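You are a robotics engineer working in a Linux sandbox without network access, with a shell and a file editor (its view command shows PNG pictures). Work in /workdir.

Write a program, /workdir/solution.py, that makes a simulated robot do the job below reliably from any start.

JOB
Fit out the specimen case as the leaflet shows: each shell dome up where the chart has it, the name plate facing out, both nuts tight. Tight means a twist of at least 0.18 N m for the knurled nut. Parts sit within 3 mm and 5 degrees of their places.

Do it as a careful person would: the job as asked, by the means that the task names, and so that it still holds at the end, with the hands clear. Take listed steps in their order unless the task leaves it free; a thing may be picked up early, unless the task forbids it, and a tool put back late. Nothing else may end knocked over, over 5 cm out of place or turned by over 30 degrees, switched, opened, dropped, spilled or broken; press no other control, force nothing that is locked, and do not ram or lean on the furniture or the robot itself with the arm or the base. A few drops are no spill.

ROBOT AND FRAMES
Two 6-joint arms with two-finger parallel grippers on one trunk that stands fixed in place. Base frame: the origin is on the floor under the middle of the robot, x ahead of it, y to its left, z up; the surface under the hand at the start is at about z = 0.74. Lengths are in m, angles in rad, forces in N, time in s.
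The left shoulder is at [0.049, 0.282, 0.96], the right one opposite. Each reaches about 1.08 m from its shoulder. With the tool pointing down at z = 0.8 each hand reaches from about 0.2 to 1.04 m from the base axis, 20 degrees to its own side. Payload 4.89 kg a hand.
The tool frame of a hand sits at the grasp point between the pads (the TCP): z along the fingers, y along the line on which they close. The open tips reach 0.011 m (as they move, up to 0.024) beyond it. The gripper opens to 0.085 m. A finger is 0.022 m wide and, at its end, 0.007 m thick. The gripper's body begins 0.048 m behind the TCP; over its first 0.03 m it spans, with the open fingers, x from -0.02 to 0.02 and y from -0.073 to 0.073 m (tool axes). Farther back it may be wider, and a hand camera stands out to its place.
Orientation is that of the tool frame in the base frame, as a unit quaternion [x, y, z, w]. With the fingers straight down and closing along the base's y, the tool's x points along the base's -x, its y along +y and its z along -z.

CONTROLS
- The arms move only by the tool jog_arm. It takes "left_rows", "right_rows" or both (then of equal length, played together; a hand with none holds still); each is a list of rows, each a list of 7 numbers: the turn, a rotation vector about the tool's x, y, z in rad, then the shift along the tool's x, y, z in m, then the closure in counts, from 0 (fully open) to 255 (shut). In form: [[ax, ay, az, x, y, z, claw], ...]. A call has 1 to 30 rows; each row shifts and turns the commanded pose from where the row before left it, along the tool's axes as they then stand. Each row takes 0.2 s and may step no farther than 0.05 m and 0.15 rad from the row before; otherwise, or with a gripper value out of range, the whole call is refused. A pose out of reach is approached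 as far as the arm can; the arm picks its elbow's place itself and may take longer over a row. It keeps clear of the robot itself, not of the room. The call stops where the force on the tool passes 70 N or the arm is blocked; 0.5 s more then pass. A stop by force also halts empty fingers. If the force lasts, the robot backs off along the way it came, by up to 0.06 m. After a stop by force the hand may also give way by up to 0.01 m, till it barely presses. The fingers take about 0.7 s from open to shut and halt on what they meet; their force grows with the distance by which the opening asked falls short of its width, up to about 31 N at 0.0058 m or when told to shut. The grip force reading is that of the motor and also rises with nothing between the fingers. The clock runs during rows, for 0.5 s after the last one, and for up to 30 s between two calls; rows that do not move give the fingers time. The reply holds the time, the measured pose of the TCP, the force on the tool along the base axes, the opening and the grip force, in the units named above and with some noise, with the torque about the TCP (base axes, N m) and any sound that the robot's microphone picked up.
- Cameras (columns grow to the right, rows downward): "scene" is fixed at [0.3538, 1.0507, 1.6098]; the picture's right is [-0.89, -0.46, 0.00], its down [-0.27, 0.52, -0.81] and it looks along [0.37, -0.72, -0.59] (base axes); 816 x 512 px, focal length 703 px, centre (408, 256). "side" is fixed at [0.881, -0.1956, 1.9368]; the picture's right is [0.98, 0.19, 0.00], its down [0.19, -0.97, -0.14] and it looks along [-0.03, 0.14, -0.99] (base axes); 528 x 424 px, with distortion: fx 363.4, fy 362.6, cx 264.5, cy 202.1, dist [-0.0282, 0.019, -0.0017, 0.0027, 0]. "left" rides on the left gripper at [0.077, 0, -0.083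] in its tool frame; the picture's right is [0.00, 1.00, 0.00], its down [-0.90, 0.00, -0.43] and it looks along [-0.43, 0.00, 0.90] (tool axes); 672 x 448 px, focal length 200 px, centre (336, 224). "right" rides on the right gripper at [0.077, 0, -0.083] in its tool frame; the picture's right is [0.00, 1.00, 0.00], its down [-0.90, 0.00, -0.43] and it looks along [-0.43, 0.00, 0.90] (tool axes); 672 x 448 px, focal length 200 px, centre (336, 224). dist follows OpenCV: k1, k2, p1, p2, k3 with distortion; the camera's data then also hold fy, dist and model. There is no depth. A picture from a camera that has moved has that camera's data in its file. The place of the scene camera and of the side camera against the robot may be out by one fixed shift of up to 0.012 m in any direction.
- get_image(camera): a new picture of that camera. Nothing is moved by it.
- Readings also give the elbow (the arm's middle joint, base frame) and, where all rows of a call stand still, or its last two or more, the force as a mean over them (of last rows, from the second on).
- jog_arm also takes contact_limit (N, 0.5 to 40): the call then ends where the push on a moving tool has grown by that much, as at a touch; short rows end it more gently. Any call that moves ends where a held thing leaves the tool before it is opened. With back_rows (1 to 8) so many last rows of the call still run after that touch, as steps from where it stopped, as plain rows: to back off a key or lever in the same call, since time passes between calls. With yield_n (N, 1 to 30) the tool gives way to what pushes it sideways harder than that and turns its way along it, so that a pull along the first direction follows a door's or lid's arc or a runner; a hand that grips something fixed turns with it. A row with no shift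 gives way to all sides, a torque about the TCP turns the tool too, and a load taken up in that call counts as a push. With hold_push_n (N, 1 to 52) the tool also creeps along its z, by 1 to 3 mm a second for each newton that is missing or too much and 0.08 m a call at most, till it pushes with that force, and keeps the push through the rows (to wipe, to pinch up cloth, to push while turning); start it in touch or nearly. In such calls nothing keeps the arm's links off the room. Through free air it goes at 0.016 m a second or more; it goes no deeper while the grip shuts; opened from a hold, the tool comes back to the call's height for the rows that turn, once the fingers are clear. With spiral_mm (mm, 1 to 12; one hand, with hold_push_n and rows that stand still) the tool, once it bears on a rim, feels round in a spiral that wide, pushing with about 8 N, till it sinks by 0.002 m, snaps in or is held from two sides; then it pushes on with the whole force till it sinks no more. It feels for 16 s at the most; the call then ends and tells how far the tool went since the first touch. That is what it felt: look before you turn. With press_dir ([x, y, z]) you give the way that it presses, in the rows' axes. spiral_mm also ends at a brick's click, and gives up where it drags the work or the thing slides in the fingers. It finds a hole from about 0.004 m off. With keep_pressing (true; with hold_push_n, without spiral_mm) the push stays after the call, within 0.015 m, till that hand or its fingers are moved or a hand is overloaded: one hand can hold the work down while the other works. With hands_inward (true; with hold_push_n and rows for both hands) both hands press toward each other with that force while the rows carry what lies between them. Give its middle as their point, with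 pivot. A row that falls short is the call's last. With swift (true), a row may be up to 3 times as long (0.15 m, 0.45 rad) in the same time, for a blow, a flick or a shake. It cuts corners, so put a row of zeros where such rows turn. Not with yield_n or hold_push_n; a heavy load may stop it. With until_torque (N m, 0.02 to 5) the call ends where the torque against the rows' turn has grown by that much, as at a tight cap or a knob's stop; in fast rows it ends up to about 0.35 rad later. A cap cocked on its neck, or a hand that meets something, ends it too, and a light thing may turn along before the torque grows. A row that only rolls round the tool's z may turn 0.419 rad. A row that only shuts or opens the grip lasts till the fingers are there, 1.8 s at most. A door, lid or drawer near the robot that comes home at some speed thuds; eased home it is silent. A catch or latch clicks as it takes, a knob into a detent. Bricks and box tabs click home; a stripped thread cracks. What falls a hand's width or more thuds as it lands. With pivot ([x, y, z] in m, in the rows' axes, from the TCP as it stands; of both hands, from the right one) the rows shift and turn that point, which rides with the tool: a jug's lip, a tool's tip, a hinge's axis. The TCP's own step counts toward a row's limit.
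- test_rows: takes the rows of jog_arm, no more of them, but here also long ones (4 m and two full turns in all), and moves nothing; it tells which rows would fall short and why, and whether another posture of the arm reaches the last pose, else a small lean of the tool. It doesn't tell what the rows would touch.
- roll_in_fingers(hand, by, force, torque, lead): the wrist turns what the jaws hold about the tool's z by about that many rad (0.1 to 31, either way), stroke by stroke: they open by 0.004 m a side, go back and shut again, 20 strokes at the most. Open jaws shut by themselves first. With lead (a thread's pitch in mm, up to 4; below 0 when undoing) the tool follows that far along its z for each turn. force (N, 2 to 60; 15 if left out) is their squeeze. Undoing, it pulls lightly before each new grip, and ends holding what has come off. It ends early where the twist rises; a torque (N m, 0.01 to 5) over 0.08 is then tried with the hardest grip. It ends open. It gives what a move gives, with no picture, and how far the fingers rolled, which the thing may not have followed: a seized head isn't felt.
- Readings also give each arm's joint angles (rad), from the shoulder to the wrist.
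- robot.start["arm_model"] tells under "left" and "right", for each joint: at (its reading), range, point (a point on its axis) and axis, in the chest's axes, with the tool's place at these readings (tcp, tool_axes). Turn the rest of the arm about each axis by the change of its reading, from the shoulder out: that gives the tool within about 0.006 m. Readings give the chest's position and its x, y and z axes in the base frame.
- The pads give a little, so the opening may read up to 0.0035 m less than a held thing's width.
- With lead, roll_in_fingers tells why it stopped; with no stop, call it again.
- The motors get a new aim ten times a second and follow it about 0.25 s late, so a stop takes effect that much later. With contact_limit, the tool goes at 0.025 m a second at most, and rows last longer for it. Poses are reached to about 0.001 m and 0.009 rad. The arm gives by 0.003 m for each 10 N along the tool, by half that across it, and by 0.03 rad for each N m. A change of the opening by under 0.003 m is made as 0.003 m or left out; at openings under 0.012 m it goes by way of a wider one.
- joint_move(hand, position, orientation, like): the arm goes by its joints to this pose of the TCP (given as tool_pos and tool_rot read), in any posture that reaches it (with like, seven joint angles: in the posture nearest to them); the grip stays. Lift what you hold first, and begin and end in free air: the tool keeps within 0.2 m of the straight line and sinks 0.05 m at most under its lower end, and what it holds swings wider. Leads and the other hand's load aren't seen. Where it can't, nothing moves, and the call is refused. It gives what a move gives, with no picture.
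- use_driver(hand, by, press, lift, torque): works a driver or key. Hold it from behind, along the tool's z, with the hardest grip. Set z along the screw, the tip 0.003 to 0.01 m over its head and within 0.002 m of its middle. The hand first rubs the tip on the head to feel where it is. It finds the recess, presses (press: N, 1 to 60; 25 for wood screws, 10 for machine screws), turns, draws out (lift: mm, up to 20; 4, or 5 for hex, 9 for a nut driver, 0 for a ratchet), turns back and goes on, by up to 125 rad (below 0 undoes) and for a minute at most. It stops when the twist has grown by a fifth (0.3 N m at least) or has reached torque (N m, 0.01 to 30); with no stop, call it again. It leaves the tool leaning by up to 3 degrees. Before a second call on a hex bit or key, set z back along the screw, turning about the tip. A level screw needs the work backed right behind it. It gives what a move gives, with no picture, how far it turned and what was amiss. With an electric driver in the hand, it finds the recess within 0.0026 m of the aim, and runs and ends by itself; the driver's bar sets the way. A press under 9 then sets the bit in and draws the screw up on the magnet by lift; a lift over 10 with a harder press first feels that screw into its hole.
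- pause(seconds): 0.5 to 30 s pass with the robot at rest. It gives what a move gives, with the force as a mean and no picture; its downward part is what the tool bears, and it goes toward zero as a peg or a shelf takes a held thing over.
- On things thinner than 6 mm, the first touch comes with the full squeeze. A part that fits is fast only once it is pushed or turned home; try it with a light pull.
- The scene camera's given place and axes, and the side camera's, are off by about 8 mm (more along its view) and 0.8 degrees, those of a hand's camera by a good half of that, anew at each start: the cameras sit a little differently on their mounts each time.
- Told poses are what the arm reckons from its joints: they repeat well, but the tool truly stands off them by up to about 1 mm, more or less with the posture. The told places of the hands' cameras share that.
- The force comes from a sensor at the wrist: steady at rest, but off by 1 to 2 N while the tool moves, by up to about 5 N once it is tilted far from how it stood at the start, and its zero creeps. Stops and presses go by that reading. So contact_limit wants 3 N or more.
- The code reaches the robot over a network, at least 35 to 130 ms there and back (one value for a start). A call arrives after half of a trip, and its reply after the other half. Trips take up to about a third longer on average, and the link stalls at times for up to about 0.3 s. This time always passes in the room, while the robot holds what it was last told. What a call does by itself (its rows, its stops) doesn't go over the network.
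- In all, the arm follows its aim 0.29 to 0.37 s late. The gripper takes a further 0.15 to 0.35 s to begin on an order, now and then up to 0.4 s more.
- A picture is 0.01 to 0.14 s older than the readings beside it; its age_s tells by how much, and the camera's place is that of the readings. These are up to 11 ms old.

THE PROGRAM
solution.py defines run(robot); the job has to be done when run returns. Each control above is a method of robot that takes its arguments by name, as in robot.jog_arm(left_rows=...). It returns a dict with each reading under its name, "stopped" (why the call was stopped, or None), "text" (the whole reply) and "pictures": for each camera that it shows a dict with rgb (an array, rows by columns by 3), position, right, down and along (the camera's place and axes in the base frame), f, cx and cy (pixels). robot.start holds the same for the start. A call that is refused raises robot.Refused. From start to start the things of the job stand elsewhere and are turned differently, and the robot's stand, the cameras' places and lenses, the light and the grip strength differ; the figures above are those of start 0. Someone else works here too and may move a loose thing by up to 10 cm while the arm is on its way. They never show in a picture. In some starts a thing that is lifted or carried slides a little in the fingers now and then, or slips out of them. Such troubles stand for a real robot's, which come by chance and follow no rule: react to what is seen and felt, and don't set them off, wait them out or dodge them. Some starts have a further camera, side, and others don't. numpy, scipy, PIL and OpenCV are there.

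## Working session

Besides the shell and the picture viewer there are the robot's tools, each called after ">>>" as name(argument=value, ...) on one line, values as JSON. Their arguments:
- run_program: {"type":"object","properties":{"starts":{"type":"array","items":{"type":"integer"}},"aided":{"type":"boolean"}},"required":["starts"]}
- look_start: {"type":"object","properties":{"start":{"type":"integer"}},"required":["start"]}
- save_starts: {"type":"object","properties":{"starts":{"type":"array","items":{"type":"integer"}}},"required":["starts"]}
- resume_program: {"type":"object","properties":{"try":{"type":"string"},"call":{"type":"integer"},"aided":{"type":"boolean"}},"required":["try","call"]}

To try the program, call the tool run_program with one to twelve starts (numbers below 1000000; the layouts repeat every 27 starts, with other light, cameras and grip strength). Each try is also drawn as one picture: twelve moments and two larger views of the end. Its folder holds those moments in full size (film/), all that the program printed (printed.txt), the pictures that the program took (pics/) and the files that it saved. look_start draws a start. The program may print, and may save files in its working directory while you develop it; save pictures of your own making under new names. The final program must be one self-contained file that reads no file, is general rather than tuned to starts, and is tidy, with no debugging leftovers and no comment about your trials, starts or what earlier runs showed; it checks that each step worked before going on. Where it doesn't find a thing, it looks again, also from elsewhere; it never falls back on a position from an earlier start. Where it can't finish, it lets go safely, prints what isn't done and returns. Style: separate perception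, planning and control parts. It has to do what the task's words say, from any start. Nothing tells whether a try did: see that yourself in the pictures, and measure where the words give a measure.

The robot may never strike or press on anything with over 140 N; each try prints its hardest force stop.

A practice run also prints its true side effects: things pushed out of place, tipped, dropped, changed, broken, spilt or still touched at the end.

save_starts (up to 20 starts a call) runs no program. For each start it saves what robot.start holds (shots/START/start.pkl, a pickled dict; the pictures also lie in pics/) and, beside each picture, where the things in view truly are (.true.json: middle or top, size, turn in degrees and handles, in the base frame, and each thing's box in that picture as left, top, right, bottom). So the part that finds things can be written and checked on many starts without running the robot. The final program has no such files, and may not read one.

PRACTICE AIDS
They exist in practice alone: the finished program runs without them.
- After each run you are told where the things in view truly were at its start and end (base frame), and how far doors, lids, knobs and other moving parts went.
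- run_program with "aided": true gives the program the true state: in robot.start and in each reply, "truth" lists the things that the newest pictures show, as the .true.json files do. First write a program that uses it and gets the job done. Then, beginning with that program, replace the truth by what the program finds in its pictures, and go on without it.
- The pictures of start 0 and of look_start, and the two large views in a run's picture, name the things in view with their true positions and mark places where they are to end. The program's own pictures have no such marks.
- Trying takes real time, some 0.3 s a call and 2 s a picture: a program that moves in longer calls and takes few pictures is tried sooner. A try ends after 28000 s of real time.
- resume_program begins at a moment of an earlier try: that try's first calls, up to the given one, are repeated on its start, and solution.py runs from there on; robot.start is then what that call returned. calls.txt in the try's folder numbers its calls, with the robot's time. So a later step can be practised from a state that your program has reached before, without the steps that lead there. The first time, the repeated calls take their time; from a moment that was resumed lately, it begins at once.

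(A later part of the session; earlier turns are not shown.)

View /workdir/v/m0.png

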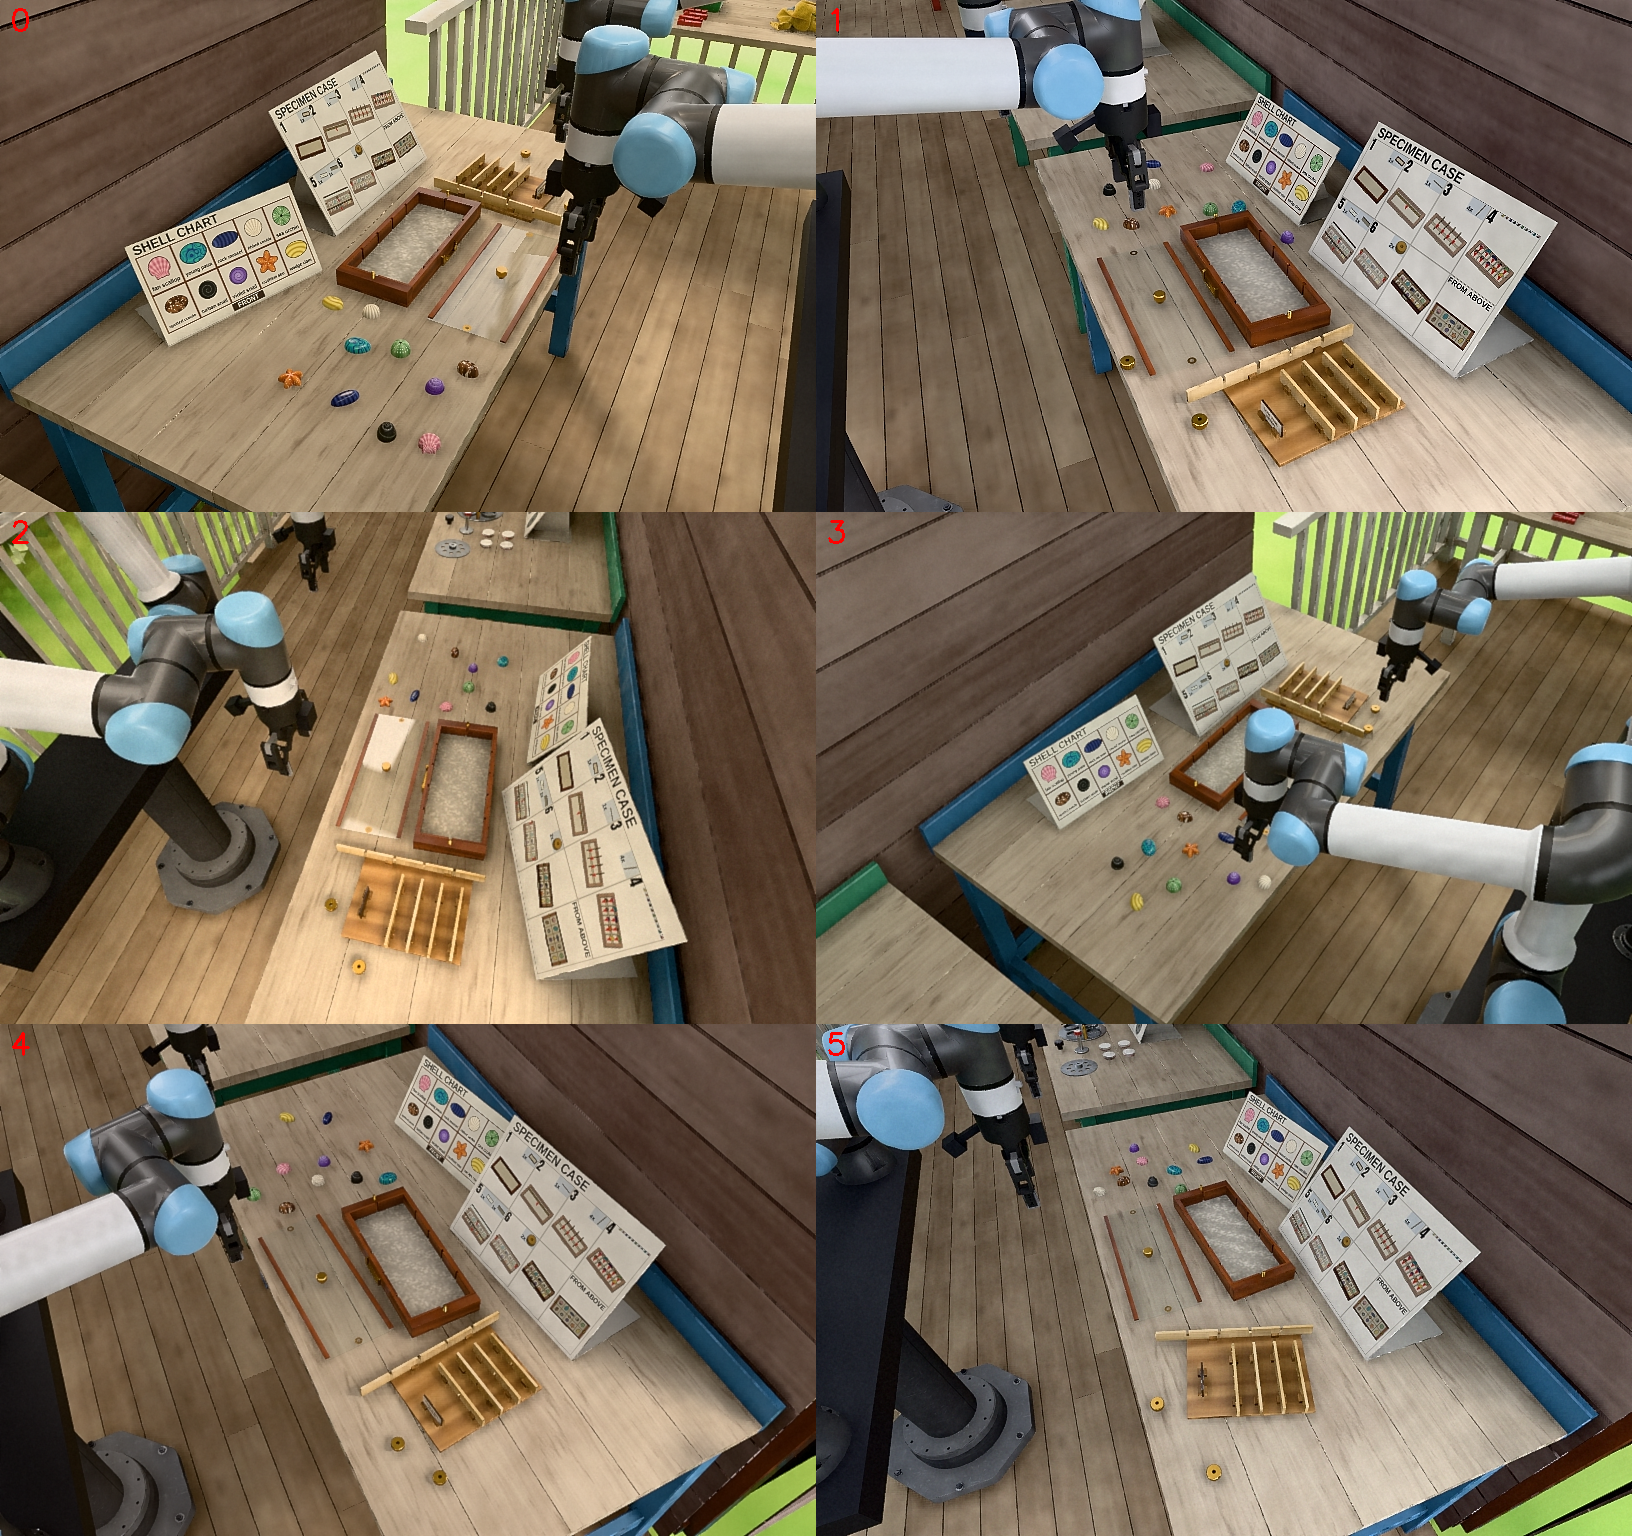

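View /workdir/v/m6.png

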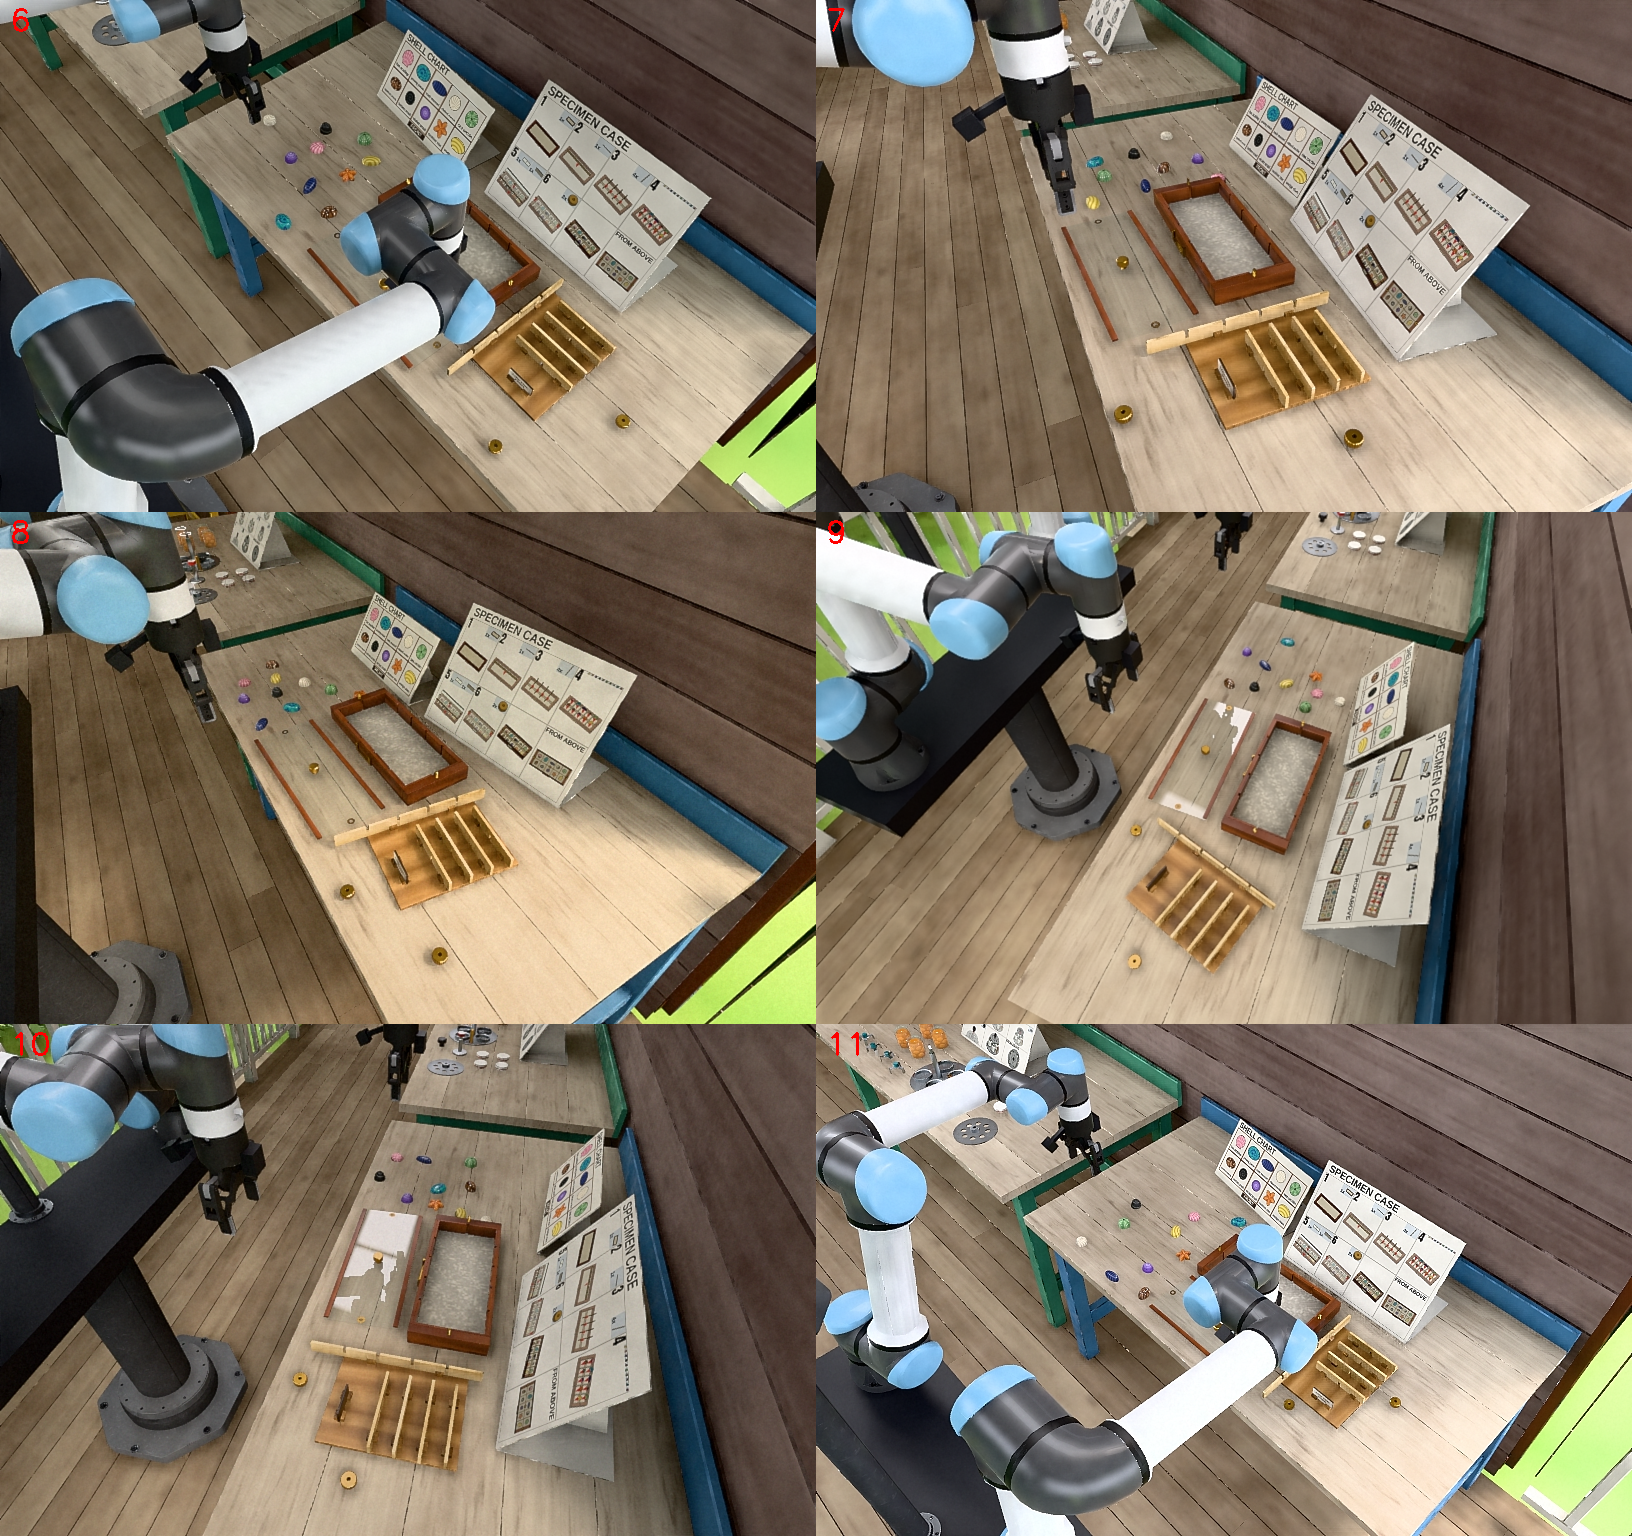

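View /workdir/v/m12.png

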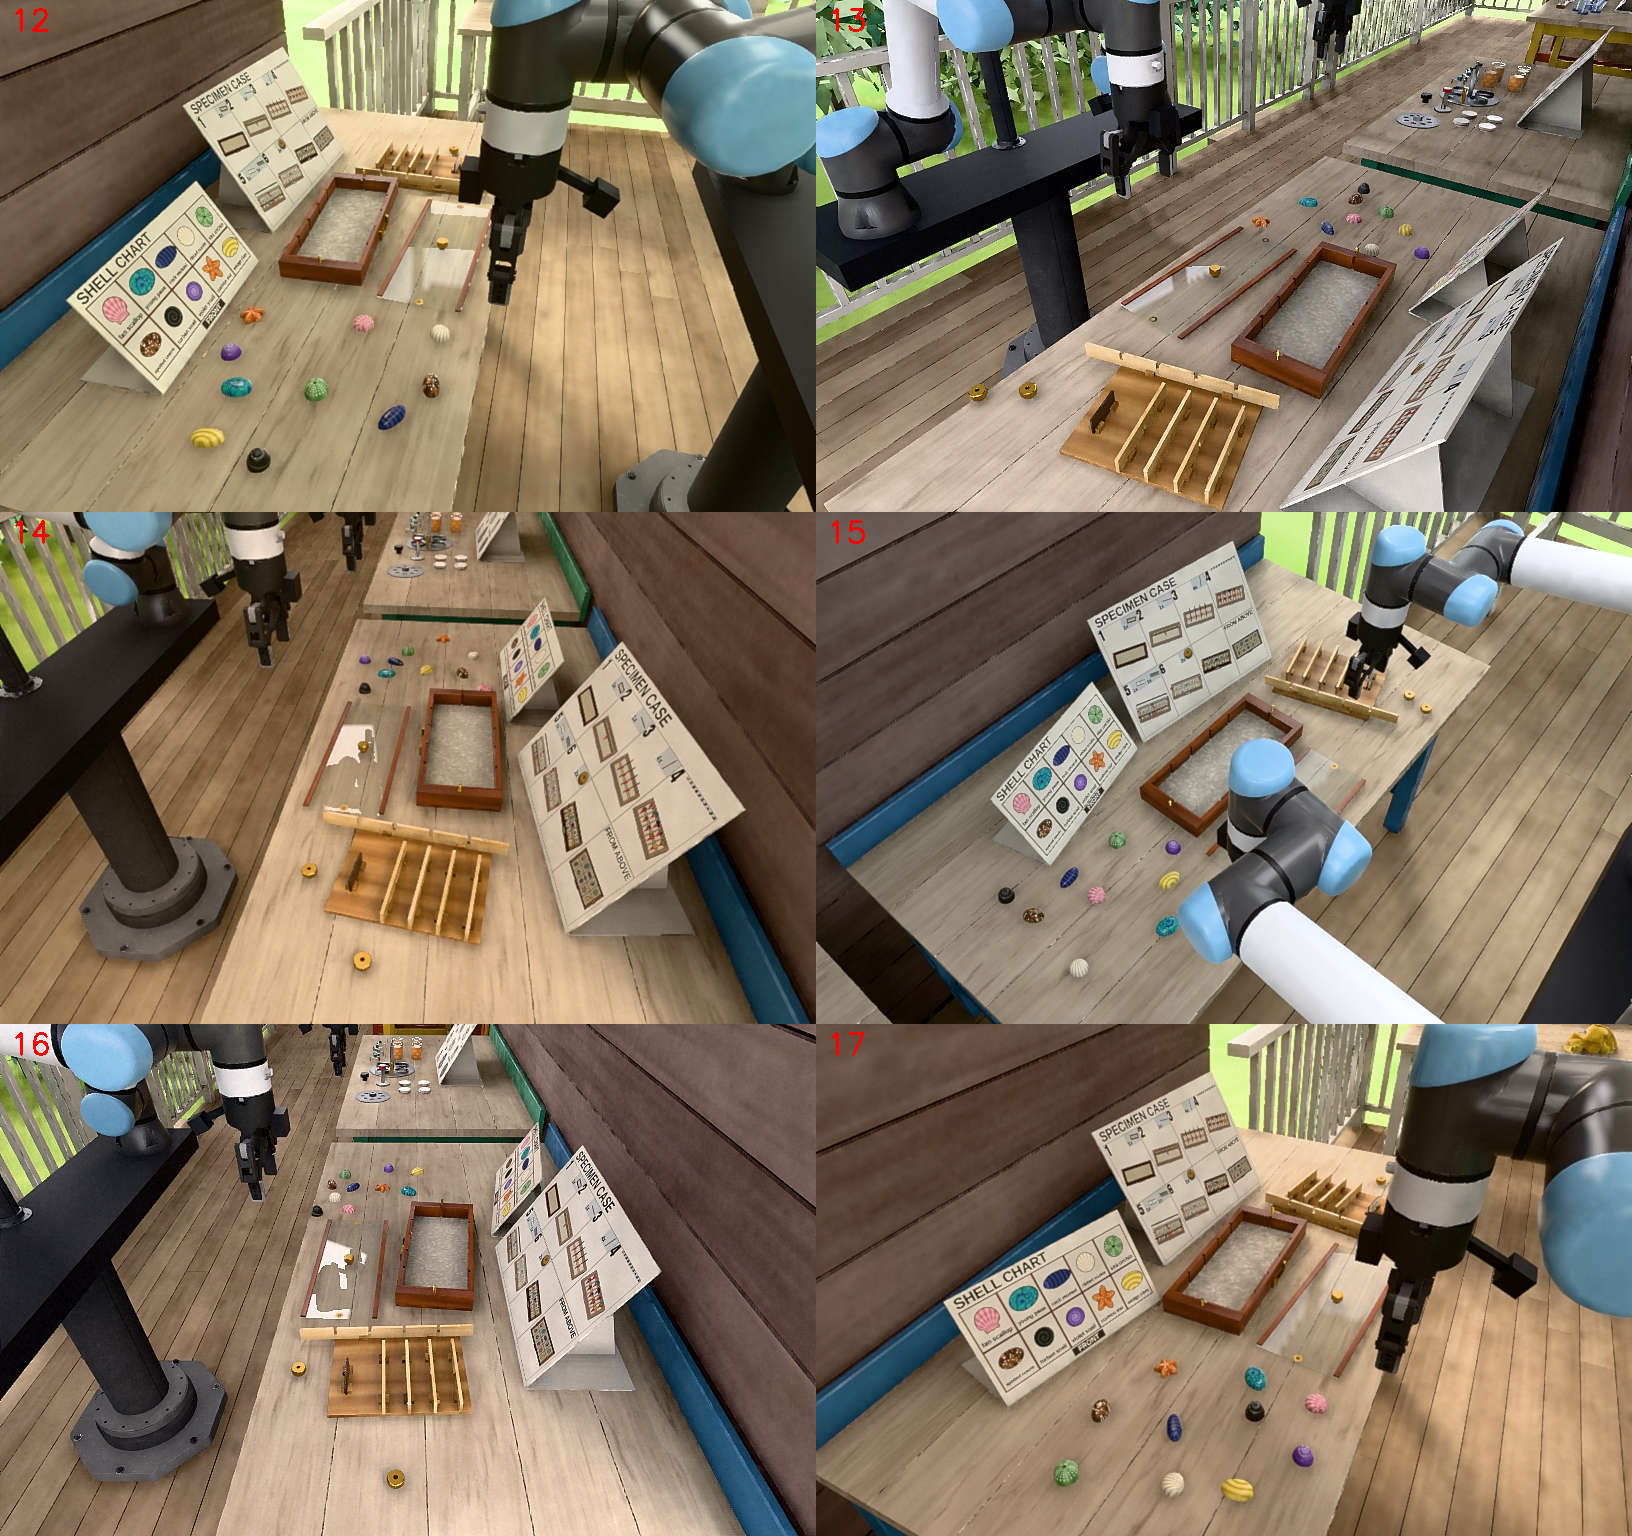

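>>> look_start(start=5)

```text
time: 0.0
left_tool_pos: [0.5661, 0.2065, 1.0483]
left_tool_rot: [0.0, 1.0, 0.0, 0.0]
left_ft_force: [0.0, 0.0, 0.0]
left_moment: [0.0, 0.0, 0.0]
left_finger_gap: 0.0851
left_finger_force: 0.1
left_joint angles: [0.152, 0.12, 0.0, 1.684, 1.806, 1.571, 0.154]
left_elbow: [0.11, 0.4049, 1.3821]
right_tool_pos: [0.524, -0.197, 1.0566]
right_tool_rot: [-0.003, 1.0, 0.001, -0.001]
right_ft_force: [0.0, 0.0, 0.0]
right_moment: [0.0, 0.0, 0.0]
right_finger_gap: 0.0851
right_finger_force: 0.2
right_joint angles: [0.183, 0.035, 0.0, 1.758, 1.791, 1.569, 0.178]
right_elbow: [0.073, -0.4098, 1.385]
chest position: [0.0001, -0.0, 0.96]
chest axes: [[1.0, 0.0, 0.0], [0.0, 1.0, 0.0], [0.0, 0.0, 1.0]]
pictures: runs/003_start5/pics/000_scene.png, runs/003_start5/pics/000_right.png, runs/003_start5/pics/000_left.png, runs/003_start5/pics/000_side.png
```

```bash
cd /workdir; mkdir -p dev; cat > dev/g.py <<'E'
import pickle, numpy as np, json, glob, cv2
def load(s): return pickle.load(open(f'/workdir/shots/{s}/start.pkl','rb'))
def ray(p,u,v):
    d=np.array(p['along'])+(u-p['cx'])/p['f']*np.array(p['right'])+(v-p['cy'])/p['f']*np.array(p['down']); return d
def onz(p,u,v,z):
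    d=ray(p,u,v); o=np.array(p['position']); return o+d*(z-o[2])/d[2]
def tri(obs):
    A=np.zeros((3,3));b=np.zeros(3)
    for p,u,v in obs:
        d=ray(p,u,v);d/=np.linalg.norm(d);M=np.eye(3)-np.outer(d,d);A+=M;b+=M@np.array(p['position'])
    return np.linalg.solve(A,b)
def proj(p,X):
    q=np.array(X)-np.array(p['position']); z=q@np.array(p['along'])
    return np.stack([p['cx']+p['f']*(q@np.array(p['right']))/z,p['cy']+p['f']*(q@np.array(p['down']))/z],-1)
def pic(path):
    p=json.load(open(path.replace('.png','.json'))); p['rgb']=cv2.imread(path)[:,:,::-1].copy(); return p
E
cd dev; python3 -c "
from g import *
p=load(0)['pictures']['scene']; s=load(0)['pictures']['side']
for uv in [(335,235),(426,160),(169,345),(321,272)]: print(onz(p,*uv,0.745))
print(tri([(p,376,51),(s,394,388)]))
print(onz(p,502,271,0.76), onz(p,525,153,0.75), onz(p,467,327,0.745), onz(p,529,235,0.745))
"
```

```text
[1.07323745 0.00233627 0.745     ]
[ 1.04708138 -0.39363425  0.745     ]
[1.15119331 0.43133138 0.745     ]
[1.02791082 0.12774323 0.745     ]
[ 1.24352587 -0.46165878  0.97996617]
[ 0.69786669 -0.02417528  0.76      ] [ 0.83165915 -0.5369342   0.75      ] [0.69963823 0.1447562  0.745     ] [ 0.69852993 -0.19098364  0.745     ]
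```

```bash
cd /workdir; cat > dev/lib0.py <<'E'
import numpy as np, cv2, pickle
from scipy.spatial.transform import Rotation as Rot
DOWN=np.array([[-1.,0,0],[0,1,0],[0,0,-1]])
def Rz(a): return Rot.from_rotvec([0,0,a]).as_matrix()
def Ry(a): return Rot.from_rotvec([0,a,0]).as_matrix()
def Rx(a): return Rot.from_rotvec([a,0,0]).as_matrix()
def down(yaw=0,pitch=0): return Rz(np.radians(yaw))@Ry(-np.radians(pitch))@DOWN
class Arm:
    def __init__(s,robot,name):
        s.r=robot;s.n=name;s.claw=0;s.upd(robot.start);s.p,s.R=s.mp.copy(),s.mR.copy()
    def upd(s,o):
        s.o=o;s.mp=np.array(o[s.n+'_tool_pos']);s.mR=Rot.from_quat(o[s.n+'_tool_rot']).as_matrix()
        s.F=np.array(o[s.n+'_ft_force']);s.gap=o[s.n+'_finger_gap']
    def rows(s,p,R,step=0.045,turn=0.14,claw=None):
        if claw is not None: s.claw=claw
        p=np.array(p,float);rv=Rot.from_matrix(s.R.T@R).as_rotvec()
        n=max(1,int(np.ceil(max(np.linalg.norm(p-s.p)/step,np.linalg.norm(rv)/turn))))
        out=[];d=(p-s.p)/n
        for i in range(n):
            out.append([*map(float,rv/n),*map(float,s.R.T@d),s.claw]);s.R=s.R@Rot.from_rotvec(rv/n).as_matrix()
        s.p=p
        return out
    def move(s,p,R=None,step=0.045,claw=None,say=True,**kw):
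        R=s.R if R is None else R
        rows=s.rows(p,R,step,claw=claw)
        for i in range(0,len(rows),30):
            o=s.r.jog_arm(**{s.n+'_rows':rows[i:i+30]},**kw);s.upd(o)
        if say: print(s.n,'t',o['time'],'want',np.round(p,4),'err',np.round((s.mp-s.p)*1000,1),np.round(Rot.from_matrix(s.mR@s.R.T).as_rotvec()*1000,1),'F',s.F,'gap',s.gap,o['stopped'],list(o['pictures']))
        return o
    def look(s,tag=None):
        o=s.r.get_image(camera=s.n);p=o['pictures'][s.n]
        p['tp']=np.array(o.get(s.n+'_tool_pos',s.mp));p['tq']=np.array(o.get(s.n+'_tool_rot',Rot.from_matrix(s.mR).as_quat()));p['gap']=s.gap
        if tag: pickle.dump(p,open(tag+'.pkl','wb'))
        return p
E
cat dev/lib0.py > solution.py; cat >> solution.py <<'E'
def run(robot):
    R=Arm(robot,'right');L=Arm(robot,'left')
    o=R.move([0.75,-0.2,1.0],down()); print(o['text'])
    print(robot.get_image(camera='right')['text'])
    R.move([1.0,-0.2,1.0],down(0,45));R.look('leaf0')
    for i,y in enumerate((-0.07,-0.2,-0.33)):
        R.move([1.09,y,0.93],down(0,45));R.look(f'leafa{i}')
        R.move([1.06,y,0.87],down(0,40));R.look(f'leafb{i}')
        R.move([1.04,y,0.95],down(0,45))
    R.move([0.92,-0.05,0.95],down())
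    R.move([0.92,-0.05,0.86],down(0,0));R.look('case0')
    R.move([0.86,-0.05,0.83],down(0,0));R.look('case1')
    R.move([0.82,-0.05,0.80],down(0,30));R.look('case2')
    R.move([0.92,-0.05,0.90],down())
    R.move([0.92,-0.19,0.83],down());R.look('case3')
    R.move([0.74,-0.03,0.88],down());R.look('lid0')
    R.move([0.74,-0.18,0.80],down());R.look('lid1')
    R.move([0.74,-0.03,0.80],down());R.look('lid2')
    R.move([0.85,-0.35,0.88],down());R.look('rack0')
    R.move([0.74,-0.385,0.81],down(-5,0));R.look('rack1')
    R.move([0.84,-0.385,0.81],down(-5,0));R.look('rack2')
    R.move([0.81,-0.28,0.81],down(-5,0));R.look('rack3')
    R.move([0.81,-0.28,0.81],down(-95,0));R.look('rack4')
    R.move([0.84,-0.54,0.81],down(-5,0));R.look('nut0')
    R.move([0.84,-0.54,0.77],down(-5,0));R.look('nut1')
    R.move([0.7,-0.4,1.0],down())
    L.move([0.85,0.3,0.92],down());L.look('shell0')
    L.move([0.85,0.3,0.84],down());L.look('shell1')
    L.move([1.0,0.28,0.92],down(-20,40));L.look('chart0')
E
```

```text
(no output)
```

>>> run_program(starts=[0])

```text
start 0: the program ran to its end; ended at 50 s after 56 calls; force stops 0; side effects: none; picture: runs/004_start0/film.png
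truly, at the start (base frame, m): specimen case middle [0.901, -0.05, 0.767], turned -90.0 degrees; long divider middle [0.812, -0.284, 0.761], turned -5.0 degrees; short divider middle [0.922, -0.4, 0.761], turned -95.0 degrees; short divider middle [0.88, -0.396, 0.761], turned -95.0 degrees; short divider middle [0.838, -0.392, 0.761], turned -95.0 degrees; short divider middle [0.796, -0.388, 0.761], turned -95.0 degrees; name plate middle [0.733, -0.382, 0.762], turned -95.0 degrees; fan scallop middle [0.645, 0.409, 0.746], turned -157.0 degrees; young paua middle [0.854, 0.272, 0.747], turned -160.0 degrees; rock mussel middle [0.808, 0.39, 0.747], turned 52.0 degrees; ribbed cockle middle [0.879, 0.18, 0.748], turned 41.0 degrees; sea urchin middle [0.781, 0.246, 0.75], turned 57.0 degrees; spotted cowrie middle [0.654, 0.238, 0.75], turned 173.0 degrees; turban snail middle [0.712, 0.423, 0.752], turned 104.0 degrees; violet snail middle [0.688, 0.299, 0.75], turned -143.0 degrees; cushion star middle [0.914, 0.395, 0.746], turned 99.0 degrees
truly, at the end (base frame, m): specimen case middle [0.901, -0.05, 0.767], turned -90.0 degrees; long divider middle [0.812, -0.284, 0.761], turned -5.0 degrees; short divider middle [0.922, -0.4, 0.761], turned -95.0 degrees; short divider middle [0.88, -0.396, 0.761], turned -95.0 degrees; short divider middle [0.838, -0.392, 0.761], turned -95.0 degrees; short divider middle [0.796, -0.388, 0.761], turned -95.0 degrees; name plate middle [0.733, -0.382, 0.762], turned -95.0 degrees; fan scallop middle [0.645, 0.409, 0.746], turned -157.0 degrees; young paua middle [0.854, 0.272, 0.747], turned -160.0 degrees; rock mussel middle [0.808, 0.39, 0.747], turned 52.0 degrees; ribbed cockle middle [0.879, 0.18, 0.748],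 turned 41.0 degrees; sea urchin middle [0.781, 0.246, 0.75], turned 57.0 degrees; spotted cowrie middle [0.654, 0.238, 0.75], turned 173.0 degrees; turban snail middle [0.712, 0.423, 0.752], turned 104.0 degrees; violet snail middle [0.688, 0.299, 0.75], turned -143.0 degrees; cushion star middle [0.914, 0.395, 0.746], turned 99.0 degrees
22.8 -32.   16.6] [-0.  -4.2 -0. ] F [ 0.7 -1.   0.8] gap 0.0853 None []
right t 14.6 want [ 1.04 -0.33  0.95] err [-22.5 -32.5  15.6] [ 0.  -3.1  0. ] F [ 0.9 -1.7  1. ] gap 0.0853 None []
right t 17.0 want [ 0.92 -0.05  0.95] err [-16.3 -50.3  16.5] [  2. -54.  -2.] F [-0.1  0.  -0.1] gap 0.0853 None []
right t 18.1 want [ 0.92 -0.05  0.86] err [-11.7 -49.8  18. ] [  2. -54.  -2.] F [-0.4  0.3  0.2] gap 0.0853 None []
right t 19.4 want [ 0.86 -0.05  0.83] err [-10.5 -49.8  13.5] [  2. -56.  -4.] F [0.  0.3 0. ] gap 0.0853 None []
right t 21.0 want [ 0.82 -0.05  0.8 ] err [ -8.3 -49.9  11.5] [  1.9 -50.3   0.5] F [ 0.5 -0.8  0.3] gap 0.0853 None []
right t 22.6 want [ 0.92 -0.05  0.9 ] err [-14.3 -49.9  16.3] [  4. -54.  -2.] F [0.4 0.6 0. ] gap 0.0853 None []
right t 24.2 want [ 0.92 -0.19  0.83] err [ -9.2 -50.4  15.8] [  6. -54.  -4.] F [-0.7  0.1 -0.2] gap 0.0853 None []
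right t 26.1 want [ 0.74 -0.03  0.88] err [-12.7 -49.8   6.7] [  2. -58.  -4.] F [ 0.3 -0.4 -0.9] gap 0.0853 None []
right t 27.5 want [ 0.74 -0.18  0.8 ] err [ -8.  -50.    6.8] [  8. -54.  -2.] F [-0.4  0.3  0.1] gap 0.0853 None []
right t 29.0 want [ 0.74 -0.03  0.8 ] err [ -8.2 -49.2   6.8] [ -0. -54.  -4.] F [-0.3  0.1 -0.4] gap 0.0853 None []
right t 31.3 want [ 0.85 -0.35  0.88] err [-11.7 -49.8  11.7] [  6. -54.  -2.] F [-0.2  0.9  0.6] gap 0.0853 None []
right t 32.6 want [ 0.74  -0.385  0.81 ] err [ -8.4 -50.5   5.9] [  1.5 -58.1   1.2] F [0.3 0.  0.2] gap 0.0853 None []
right t 33.9 want [ 0.84  -0.385  0.81 ] err [ -7.4 -49.3  11.1] [  1.8 -50.1   3.2] F [-0.3 -0.3 -0.1] gap 0.0853 None []
right t 35.1 want [ 0.81 -0.28  0.81] err [ -8.3 -49.5  10.2] [ -2.4 -53.9   3.2] F [-0.1 -0.2 -0.2] gap 0.0853 None []
right t 38.2 want [ 0.81 -0.28  0.81] err [ -8.1 -49.6   9.9] [  2.1 -49.6   3.8] F [ 0.1 -0.1 -0.2] gap 0.0853 None []
right t 41.4 want [ 0.84 -0.54  0.81] err [ -7.5 -50.   11. ] [  1.8 -50.1   3.2] F [0.1 0.  0. ] gap 0.0853 None []
right t 42.3 want [ 0.84 -0.54  0.77] err [ -5.8 -49.2  11. ] [  1.9 -48.1   3.2] F [0.5 0.5 0.3] gap 0.0853 None []
right t 44.4 want [ 0.7 -0.4  1. ] err [-17.9 -50.8   3.9] [ -4. -56.  -0.] F [-0.1  0.1 -0.4] gap 0.0853 None []
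left t 46.8 want [0.85 0.3  0.92] err [0.  0.5 0.1] [0. 2. 0.] F [-0.4 -0.2  0.4] gap 0.0853 None []
left t 47.9 want [0.85 0.3  0.84] err [0.  0.4 0.3] [0. 0. 0.] F [-0.4 -0.1  0.8] gap 0.0853 None []
left t 49.9 want [1.   0.28 0.92] err [-0.6  0.5 -0.1] [ 1.6  1.7 -1.2] F [-1.4  0.2 -1.7] gap 0.0853 None []
```

```bash
cd /workdir/runs/004_start0; ls . pics | head -80; head -60 printed.txt | cut -c1-220; head -8 calls.txt | cut -c1-300
```

```text
.:
calls.txt
case0.pkl
case1.pkl
case2.pkl
case3.pkl
chart0.pkl
film
film.png
leaf0.pkl
leafa0.pkl
leafa1.pkl
leafa2.pkl
leafb0.pkl
leafb1.pkl
leafb2.pkl
lid0.pkl
lid1.pkl
lid2.pkl
nut0.pkl
nut1.pkl
pics
printed.txt
rack0.pkl
rack1.pkl
rack2.pkl
rack3.pkl
rack4.pkl
shell0.pkl
shell1.pkl
solution.py

pics:
000_left.json
000_left.png
000_right.json
000_right.png
000_scene.json
000_scene.png
000_side.json
000_side.png
002_right.json
002_right.png
004_right.json
004_right.png
007_right.json
007_right.png
009_right.json
009_right.png
012_right.json
012_right.png
014_right.json
014_right.png
018_right.json
018_right.png
020_right.json
020_right.png
025_right.json
025_right.png
027_right.json
027_right.png
029_right.json
029_right.png
033_right.json
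033_right.png
035_right.json
035_right.png
037_right.json
037_right.png
040_right.json
040_right.png
042_right.json
042_right.png
044_right.json
044_right.png
046_right.json
046_right.png
049_right.json
049_right.png
051_right.json
right t 1.4 want [ 0.75 -0.2   1.  ] err [-0.1  0.2 -0.7] [-2.  4. -2.] F [ 0.   0.3 -0.6] gap 0.0853 None []
time: 1.4
left_tool_pos: [0.5018, 0.2511, 1.055]
left_tool_rot: [-0.001, 1.0, 0.0, 0.0]
left_ft_force: [0.3, -0.2, 0.0]
left_moment: [0.03, 0.05, 0.01]
left_finger_gap: 0.0853
left_finger_force: 0.1
left_joint angles: [0.079, -0.068, 0.0, 1.864, 1.796, 1.571, 0.079]
left_elbow: [0.0309, 0.415, 1.384]
right_tool_pos: [0.7499, -0.1998, 0.9993]
right_tool_rot: [0.001, 1.0, -0.001, -0.002]
right_ft_force: [0.0, 0.3, -0.6]
right_moment: [-0.05, -0.01, 0.01]
right_finger_gap: 0.0853
right_finger_force: 0.2
right_joint angles: [0.124, 0.567, 0.0, 1.201, 1.765, 1.571, 0.124]
right_elbow: [0.2859, -0.3851, 1.319]
right joints allow a turn about the tool's z of: [2.793, -3.142]
chest position: [0.0001, -0.0, 0.9601]
chest axes: [[1.0, 0.0001, 0.0], [-0.0001, 1.0, 0.0], [0.0, 0.0, 1.0]]
taken
right t 3.5 want [ 1.  -0.2  1. ] err [-0.4 -0.2 -0.3] [ 0.8  7.7 -1.8] F [ 0.8 -2.1  1.4] gap 0.0853 None []
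right t 5.1 want [ 1.09 -0.07  0.93] err [-23.8 -31.9  16.2] [ 2.6  4.  -1.1] F [ 0.7 -1.8  1. ] gap 0.0853 None []
right t 6.2 want [ 1.06 -0.07  0.87] err [-23.9 -31.8  17.1] [ 0.7 -6.1 -1.9] F [ 1.  -0.6  1. ] gap 0.0853 None []
right t 7.3 want [ 1.04 -0.07  0.95] err [-23.1 -32.3  16.6] [ 1.8 -3.1  0.8] F [ 1.  -1.2  0.3] gap 0.0853 None []
right t 8.8 want [ 1.09 -0.2   0.93] err [-22.9 -32.1  16.6] [ 2.6 -2.3 -1.1] F [ 1.3 -1.1  0.6] gap 0.0853 None []
right t 9.9 want [ 1.06 -0.2   0.87] err [-22.9 -31.9  16.4] [-1.9 -4.2 -0.7] F [ 0.4 -1.1  0.9] gap 0.0853 None []
right t 11.0 want [ 1.04 -0.2   0.95] err [-23.  -31.7  16. ] [ 0.8  1.4 -1.8] F [ 1.1 -1.5  0.8] gap 0.0853 None []
right t 12.4 want [ 1.09 -0.33  0.93] err [-22.8 -31.6  16. ] [1.8 1.4 0.8] F [ 0.9 -1.3  1.3] gap 0.0853 None []
right t 13.5 want [ 1.06 -0.33  0.87] err [-22.8 -32.   16.6] [-0.  -4.2 -0. ] F [ 0.7 -1.   0.8] gap 0.0853 None []
right t 14.6 want [ 1.04 -0.33  0.95] err [-22.5 -32.5  15.6] [ 0.  -3.1  0. ] F [ 0.9 -1.7  1. ] gap 0.0853 None []
right t 17.0 want [ 0.92 -0.05  0.95] err [-16.3 -50.3  16.5] [  2. -54.  -2.] F [-0.1  0.  -0.1] gap 0.0853 None []
right t 18.1 want [ 0.92 -0.05  0.86] err [-11.7 -49.8  18. ] [  2. -54.  -2.] F [-0.4  0.3  0.2] gap 0.0853 None []
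right t 19.4 want [ 0.86 -0.05  0.83] err [-10.5 -49.8  13.5] [  2. -56.  -4.] F [0.  0.3 0. ] gap 0.0853 None []
right t 21.0 want [ 0.82 -0.05  0.8 ] err [ -8.3 -49.9  11.5] [  1.9 -50.3   0.5] F [ 0.5 -0.8  0.3] gap 0.0853 None []
right t 22.6 want [ 0.92 -0.05  0.9 ] err [-14.3 -49.9  16.3] [  4. -54.  -2.] F [0.4 0.6 0. ] gap 0.0853 None []
right t 24.2 want [ 0.92 -0.19  0.83] err [ -9.2 -50.4  15.8] [  6. -54.  -4.] F [-0.7  0.1 -0.2] gap 0.0853 None []
right t 26.1 want [ 0.74 -0.03  0.88] err [-12.7 -49.8   6.7] [  2. -58.  -4.] F [ 0.3 -0.4 -0.9] gap 0.0853 None []
right t 27.5 want [ 0.74 -0.18  0.8 ] err [ -8.  -50.    6.8] [  8. -54.  -2.] F [-0.4  0.3  0.1] gap 0.0853 None []
right t 29.0 want [ 0.74 -0.03  0.8 ] err [ -8.2 -49.2   6.8] [ -0. -54.  -4.] F [-0.3  0.1 -0.4] gap 0.0853 None []
right t 31.3 want [ 0.85 -0.35  0.88] err [-11.7 -49.8  11.7] [  6. -54.  -2.] F [-0.2  0.9  0.6] gap 0.0853 None []
right t 32.6 want [ 0.74  -0.385  0.81 ] err [ -8.4 -50.5   5.9] [  1.5 -58.1   1.2] F [0.3 0.  0.2] gap 0.0853 None []
right t 33.9 want [ 0.84  -0.385  0.81 ] err [ -7.4 -49.3  11.1] [  1.8 -50.1   3.2] F [-0.3 -0.3 -0.1] gap 0.0853 None []
right t 35.1 want [ 0.81 -0.28  0.81] err [ -8.3 -49.5  10.2] [ -2.4 -53.9   3.2] F [-0.1 -0.2 -0.2] gap 0.0853 None []
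right t 38.2 want [ 0.81 -0.28  0.81] err [ -8.1 -49.6   9.9] [  2.1 -49.6   3.8] F [ 0.1 -0.1 -0.2] gap 0.0853 None []
right t 41.4 want [ 0.84 -0.54  0.81] err [ -7.5 -50.   11. ] [  1.8 -50.1   3.2] F [0.1 0.  0. ] gap 0.0853 None []
right t 42.3 want [ 0.84 -0.54  0.77] err [ -5.8 -49.2  11. ] [  1.9 -48.1   3.2] F [0.5 0.5 0.3] gap 0.0853 None []
right t 44.4 want [ 0.7 -0.4  1. ] err [-17.9 -50.8   3.9] [ -4. -56.  -0.] F [-0.1  0.1 -0.4] gap 0.0853 None []
left t 46.8 want [0.85 0.3  0.92] err [0.  0.5 0.1] [0. 2. 0.] F [-0.4 -0.2  0.4] gap 0.0853 None []
left t 47.9 want [0.85 0.3  0.84] err [0.  0.4 0.3] [0. 0. 0.] F [-0.4 -0.1  0.8] gap 0.0853 None []
left t 49.9 want [1.   0.28 0.92] err [-0.6  0.5 -0.1] [ 1.6  1.7 -1.2] F [-1.4  0.2 -1.7] gap 0.0853 None []
1 1.4 s jog_arm
2 1.4 s get_image
3 3.5 s jog_arm
4 3.5 s get_image
5 5.1 s jog_arm
6 5.1 s get_image
7 6.2 s jog_arm
8 6.2 s get_image
```

```bash
cd /workdir; cat > dev/mont.py <<'E'
import sys,pickle,cv2,numpy as np
def rd(f):
    if f.endswith('.pkl'): return pickle.load(open(f,'rb'))['rgb'][:,:,::-1].copy()
    return cv2.imread(f)
if __name__=='__main__':
    out,cols,scale,crop=sys.argv[1],int(sys.argv[2]),float(sys.argv[3]),sys.argv[4]
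    ims=[]
    for f in sys.argv[5:]:
        im=rd(f)
        if crop not in('-','r'):
            x0,y0,x1,y1=map(int,crop.rstrip('r').split(',')); im=im[y0:y1,x0:x1]
        if crop.endswith('r'): im=im[::-1,::-1]
        im=cv2.resize(im,None,fx=scale,fy=scale,interpolation=cv2.INTER_CUBIC if scale>1 else cv2.INTER_AREA)
        cv2.putText(im,f.split('/')[-1][:-4],(4,14),0,0.5,(0,255,255),1); ims.append(im)
    while len(ims)%cols: ims.append(ims[0]*0)
    cv2.imwrite('/workdir/v/'+out+'.png',np.vstack([np.hstack(ims[i:i+cols]) for i in range(0,len(ims),cols)]))
E
cd runs/004_start0; python3 /workdir/dev/mont.py a 2 1.8 130,0,540,300r leafa0.pkl leafa2.pkl leafb0.pkl leafb2.pkl
```

```text
(no output)
```

View /workdir/v/a.png

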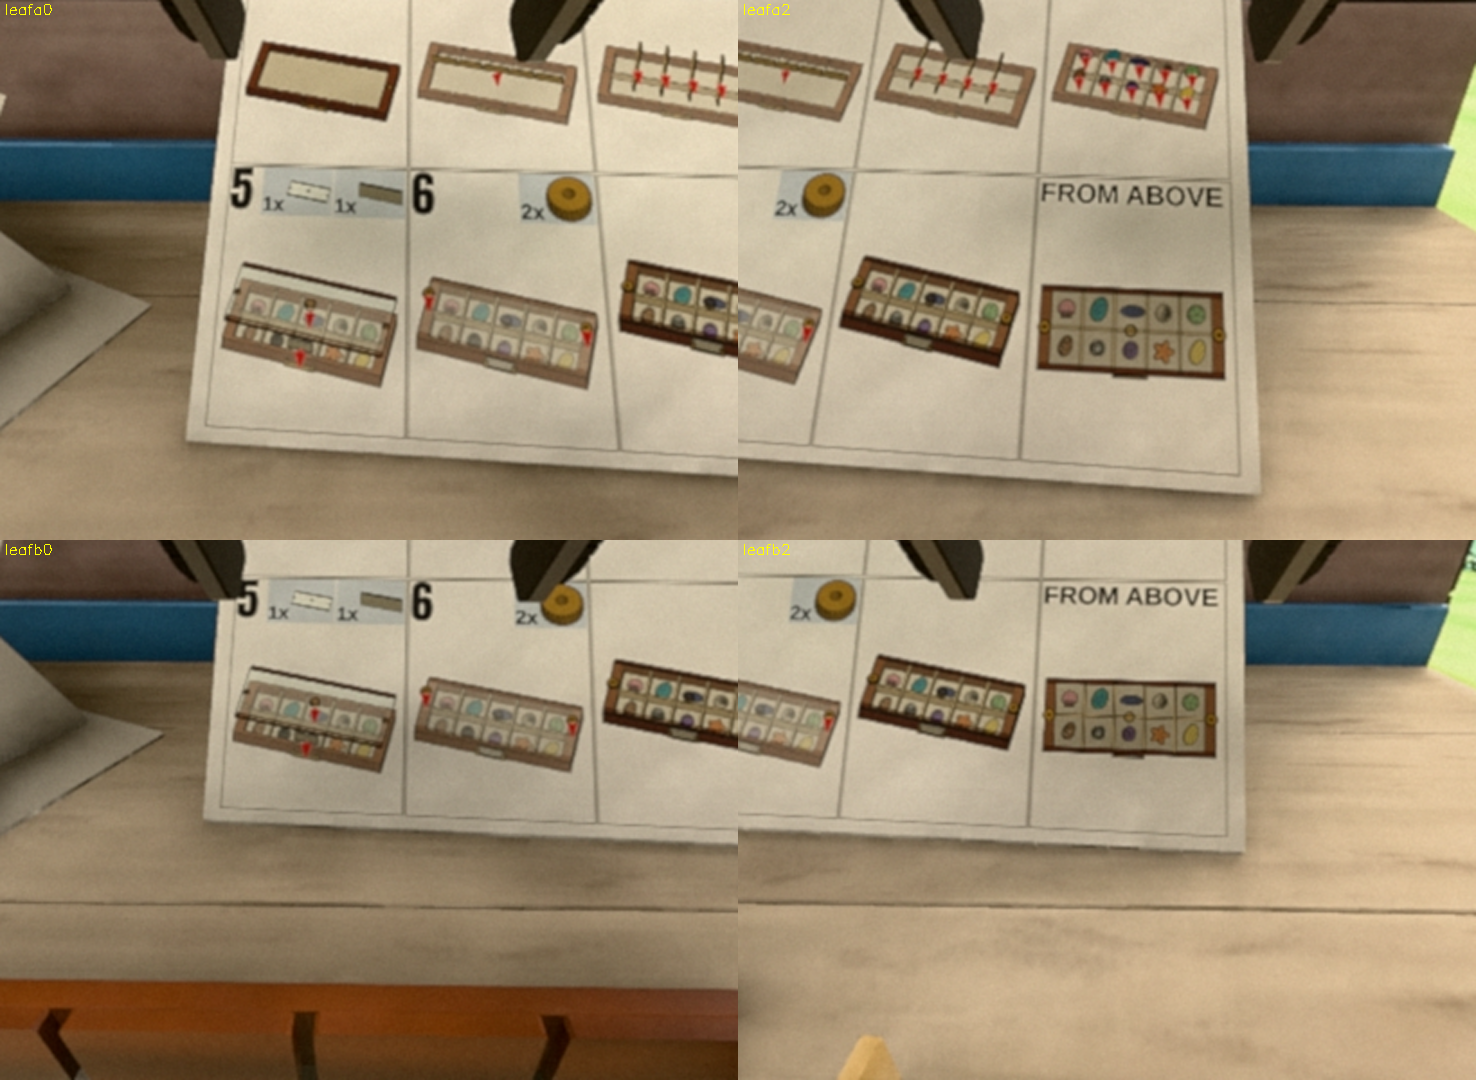

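```bash
cd /workdir/runs/004_start0; python3 /workdir/dev/mont.py a 2 1.2 r case0.pkl case1.pkl case2.pkl case3.pkl lid0.pkl lid1.pkl; python3 /workdir/dev/mont.py b 2 1.2 r rack0.pkl rack1.pkl rack3.pkl rack4.pkl nut1.pkl shell1.pkl
```

```text
(no output)
```

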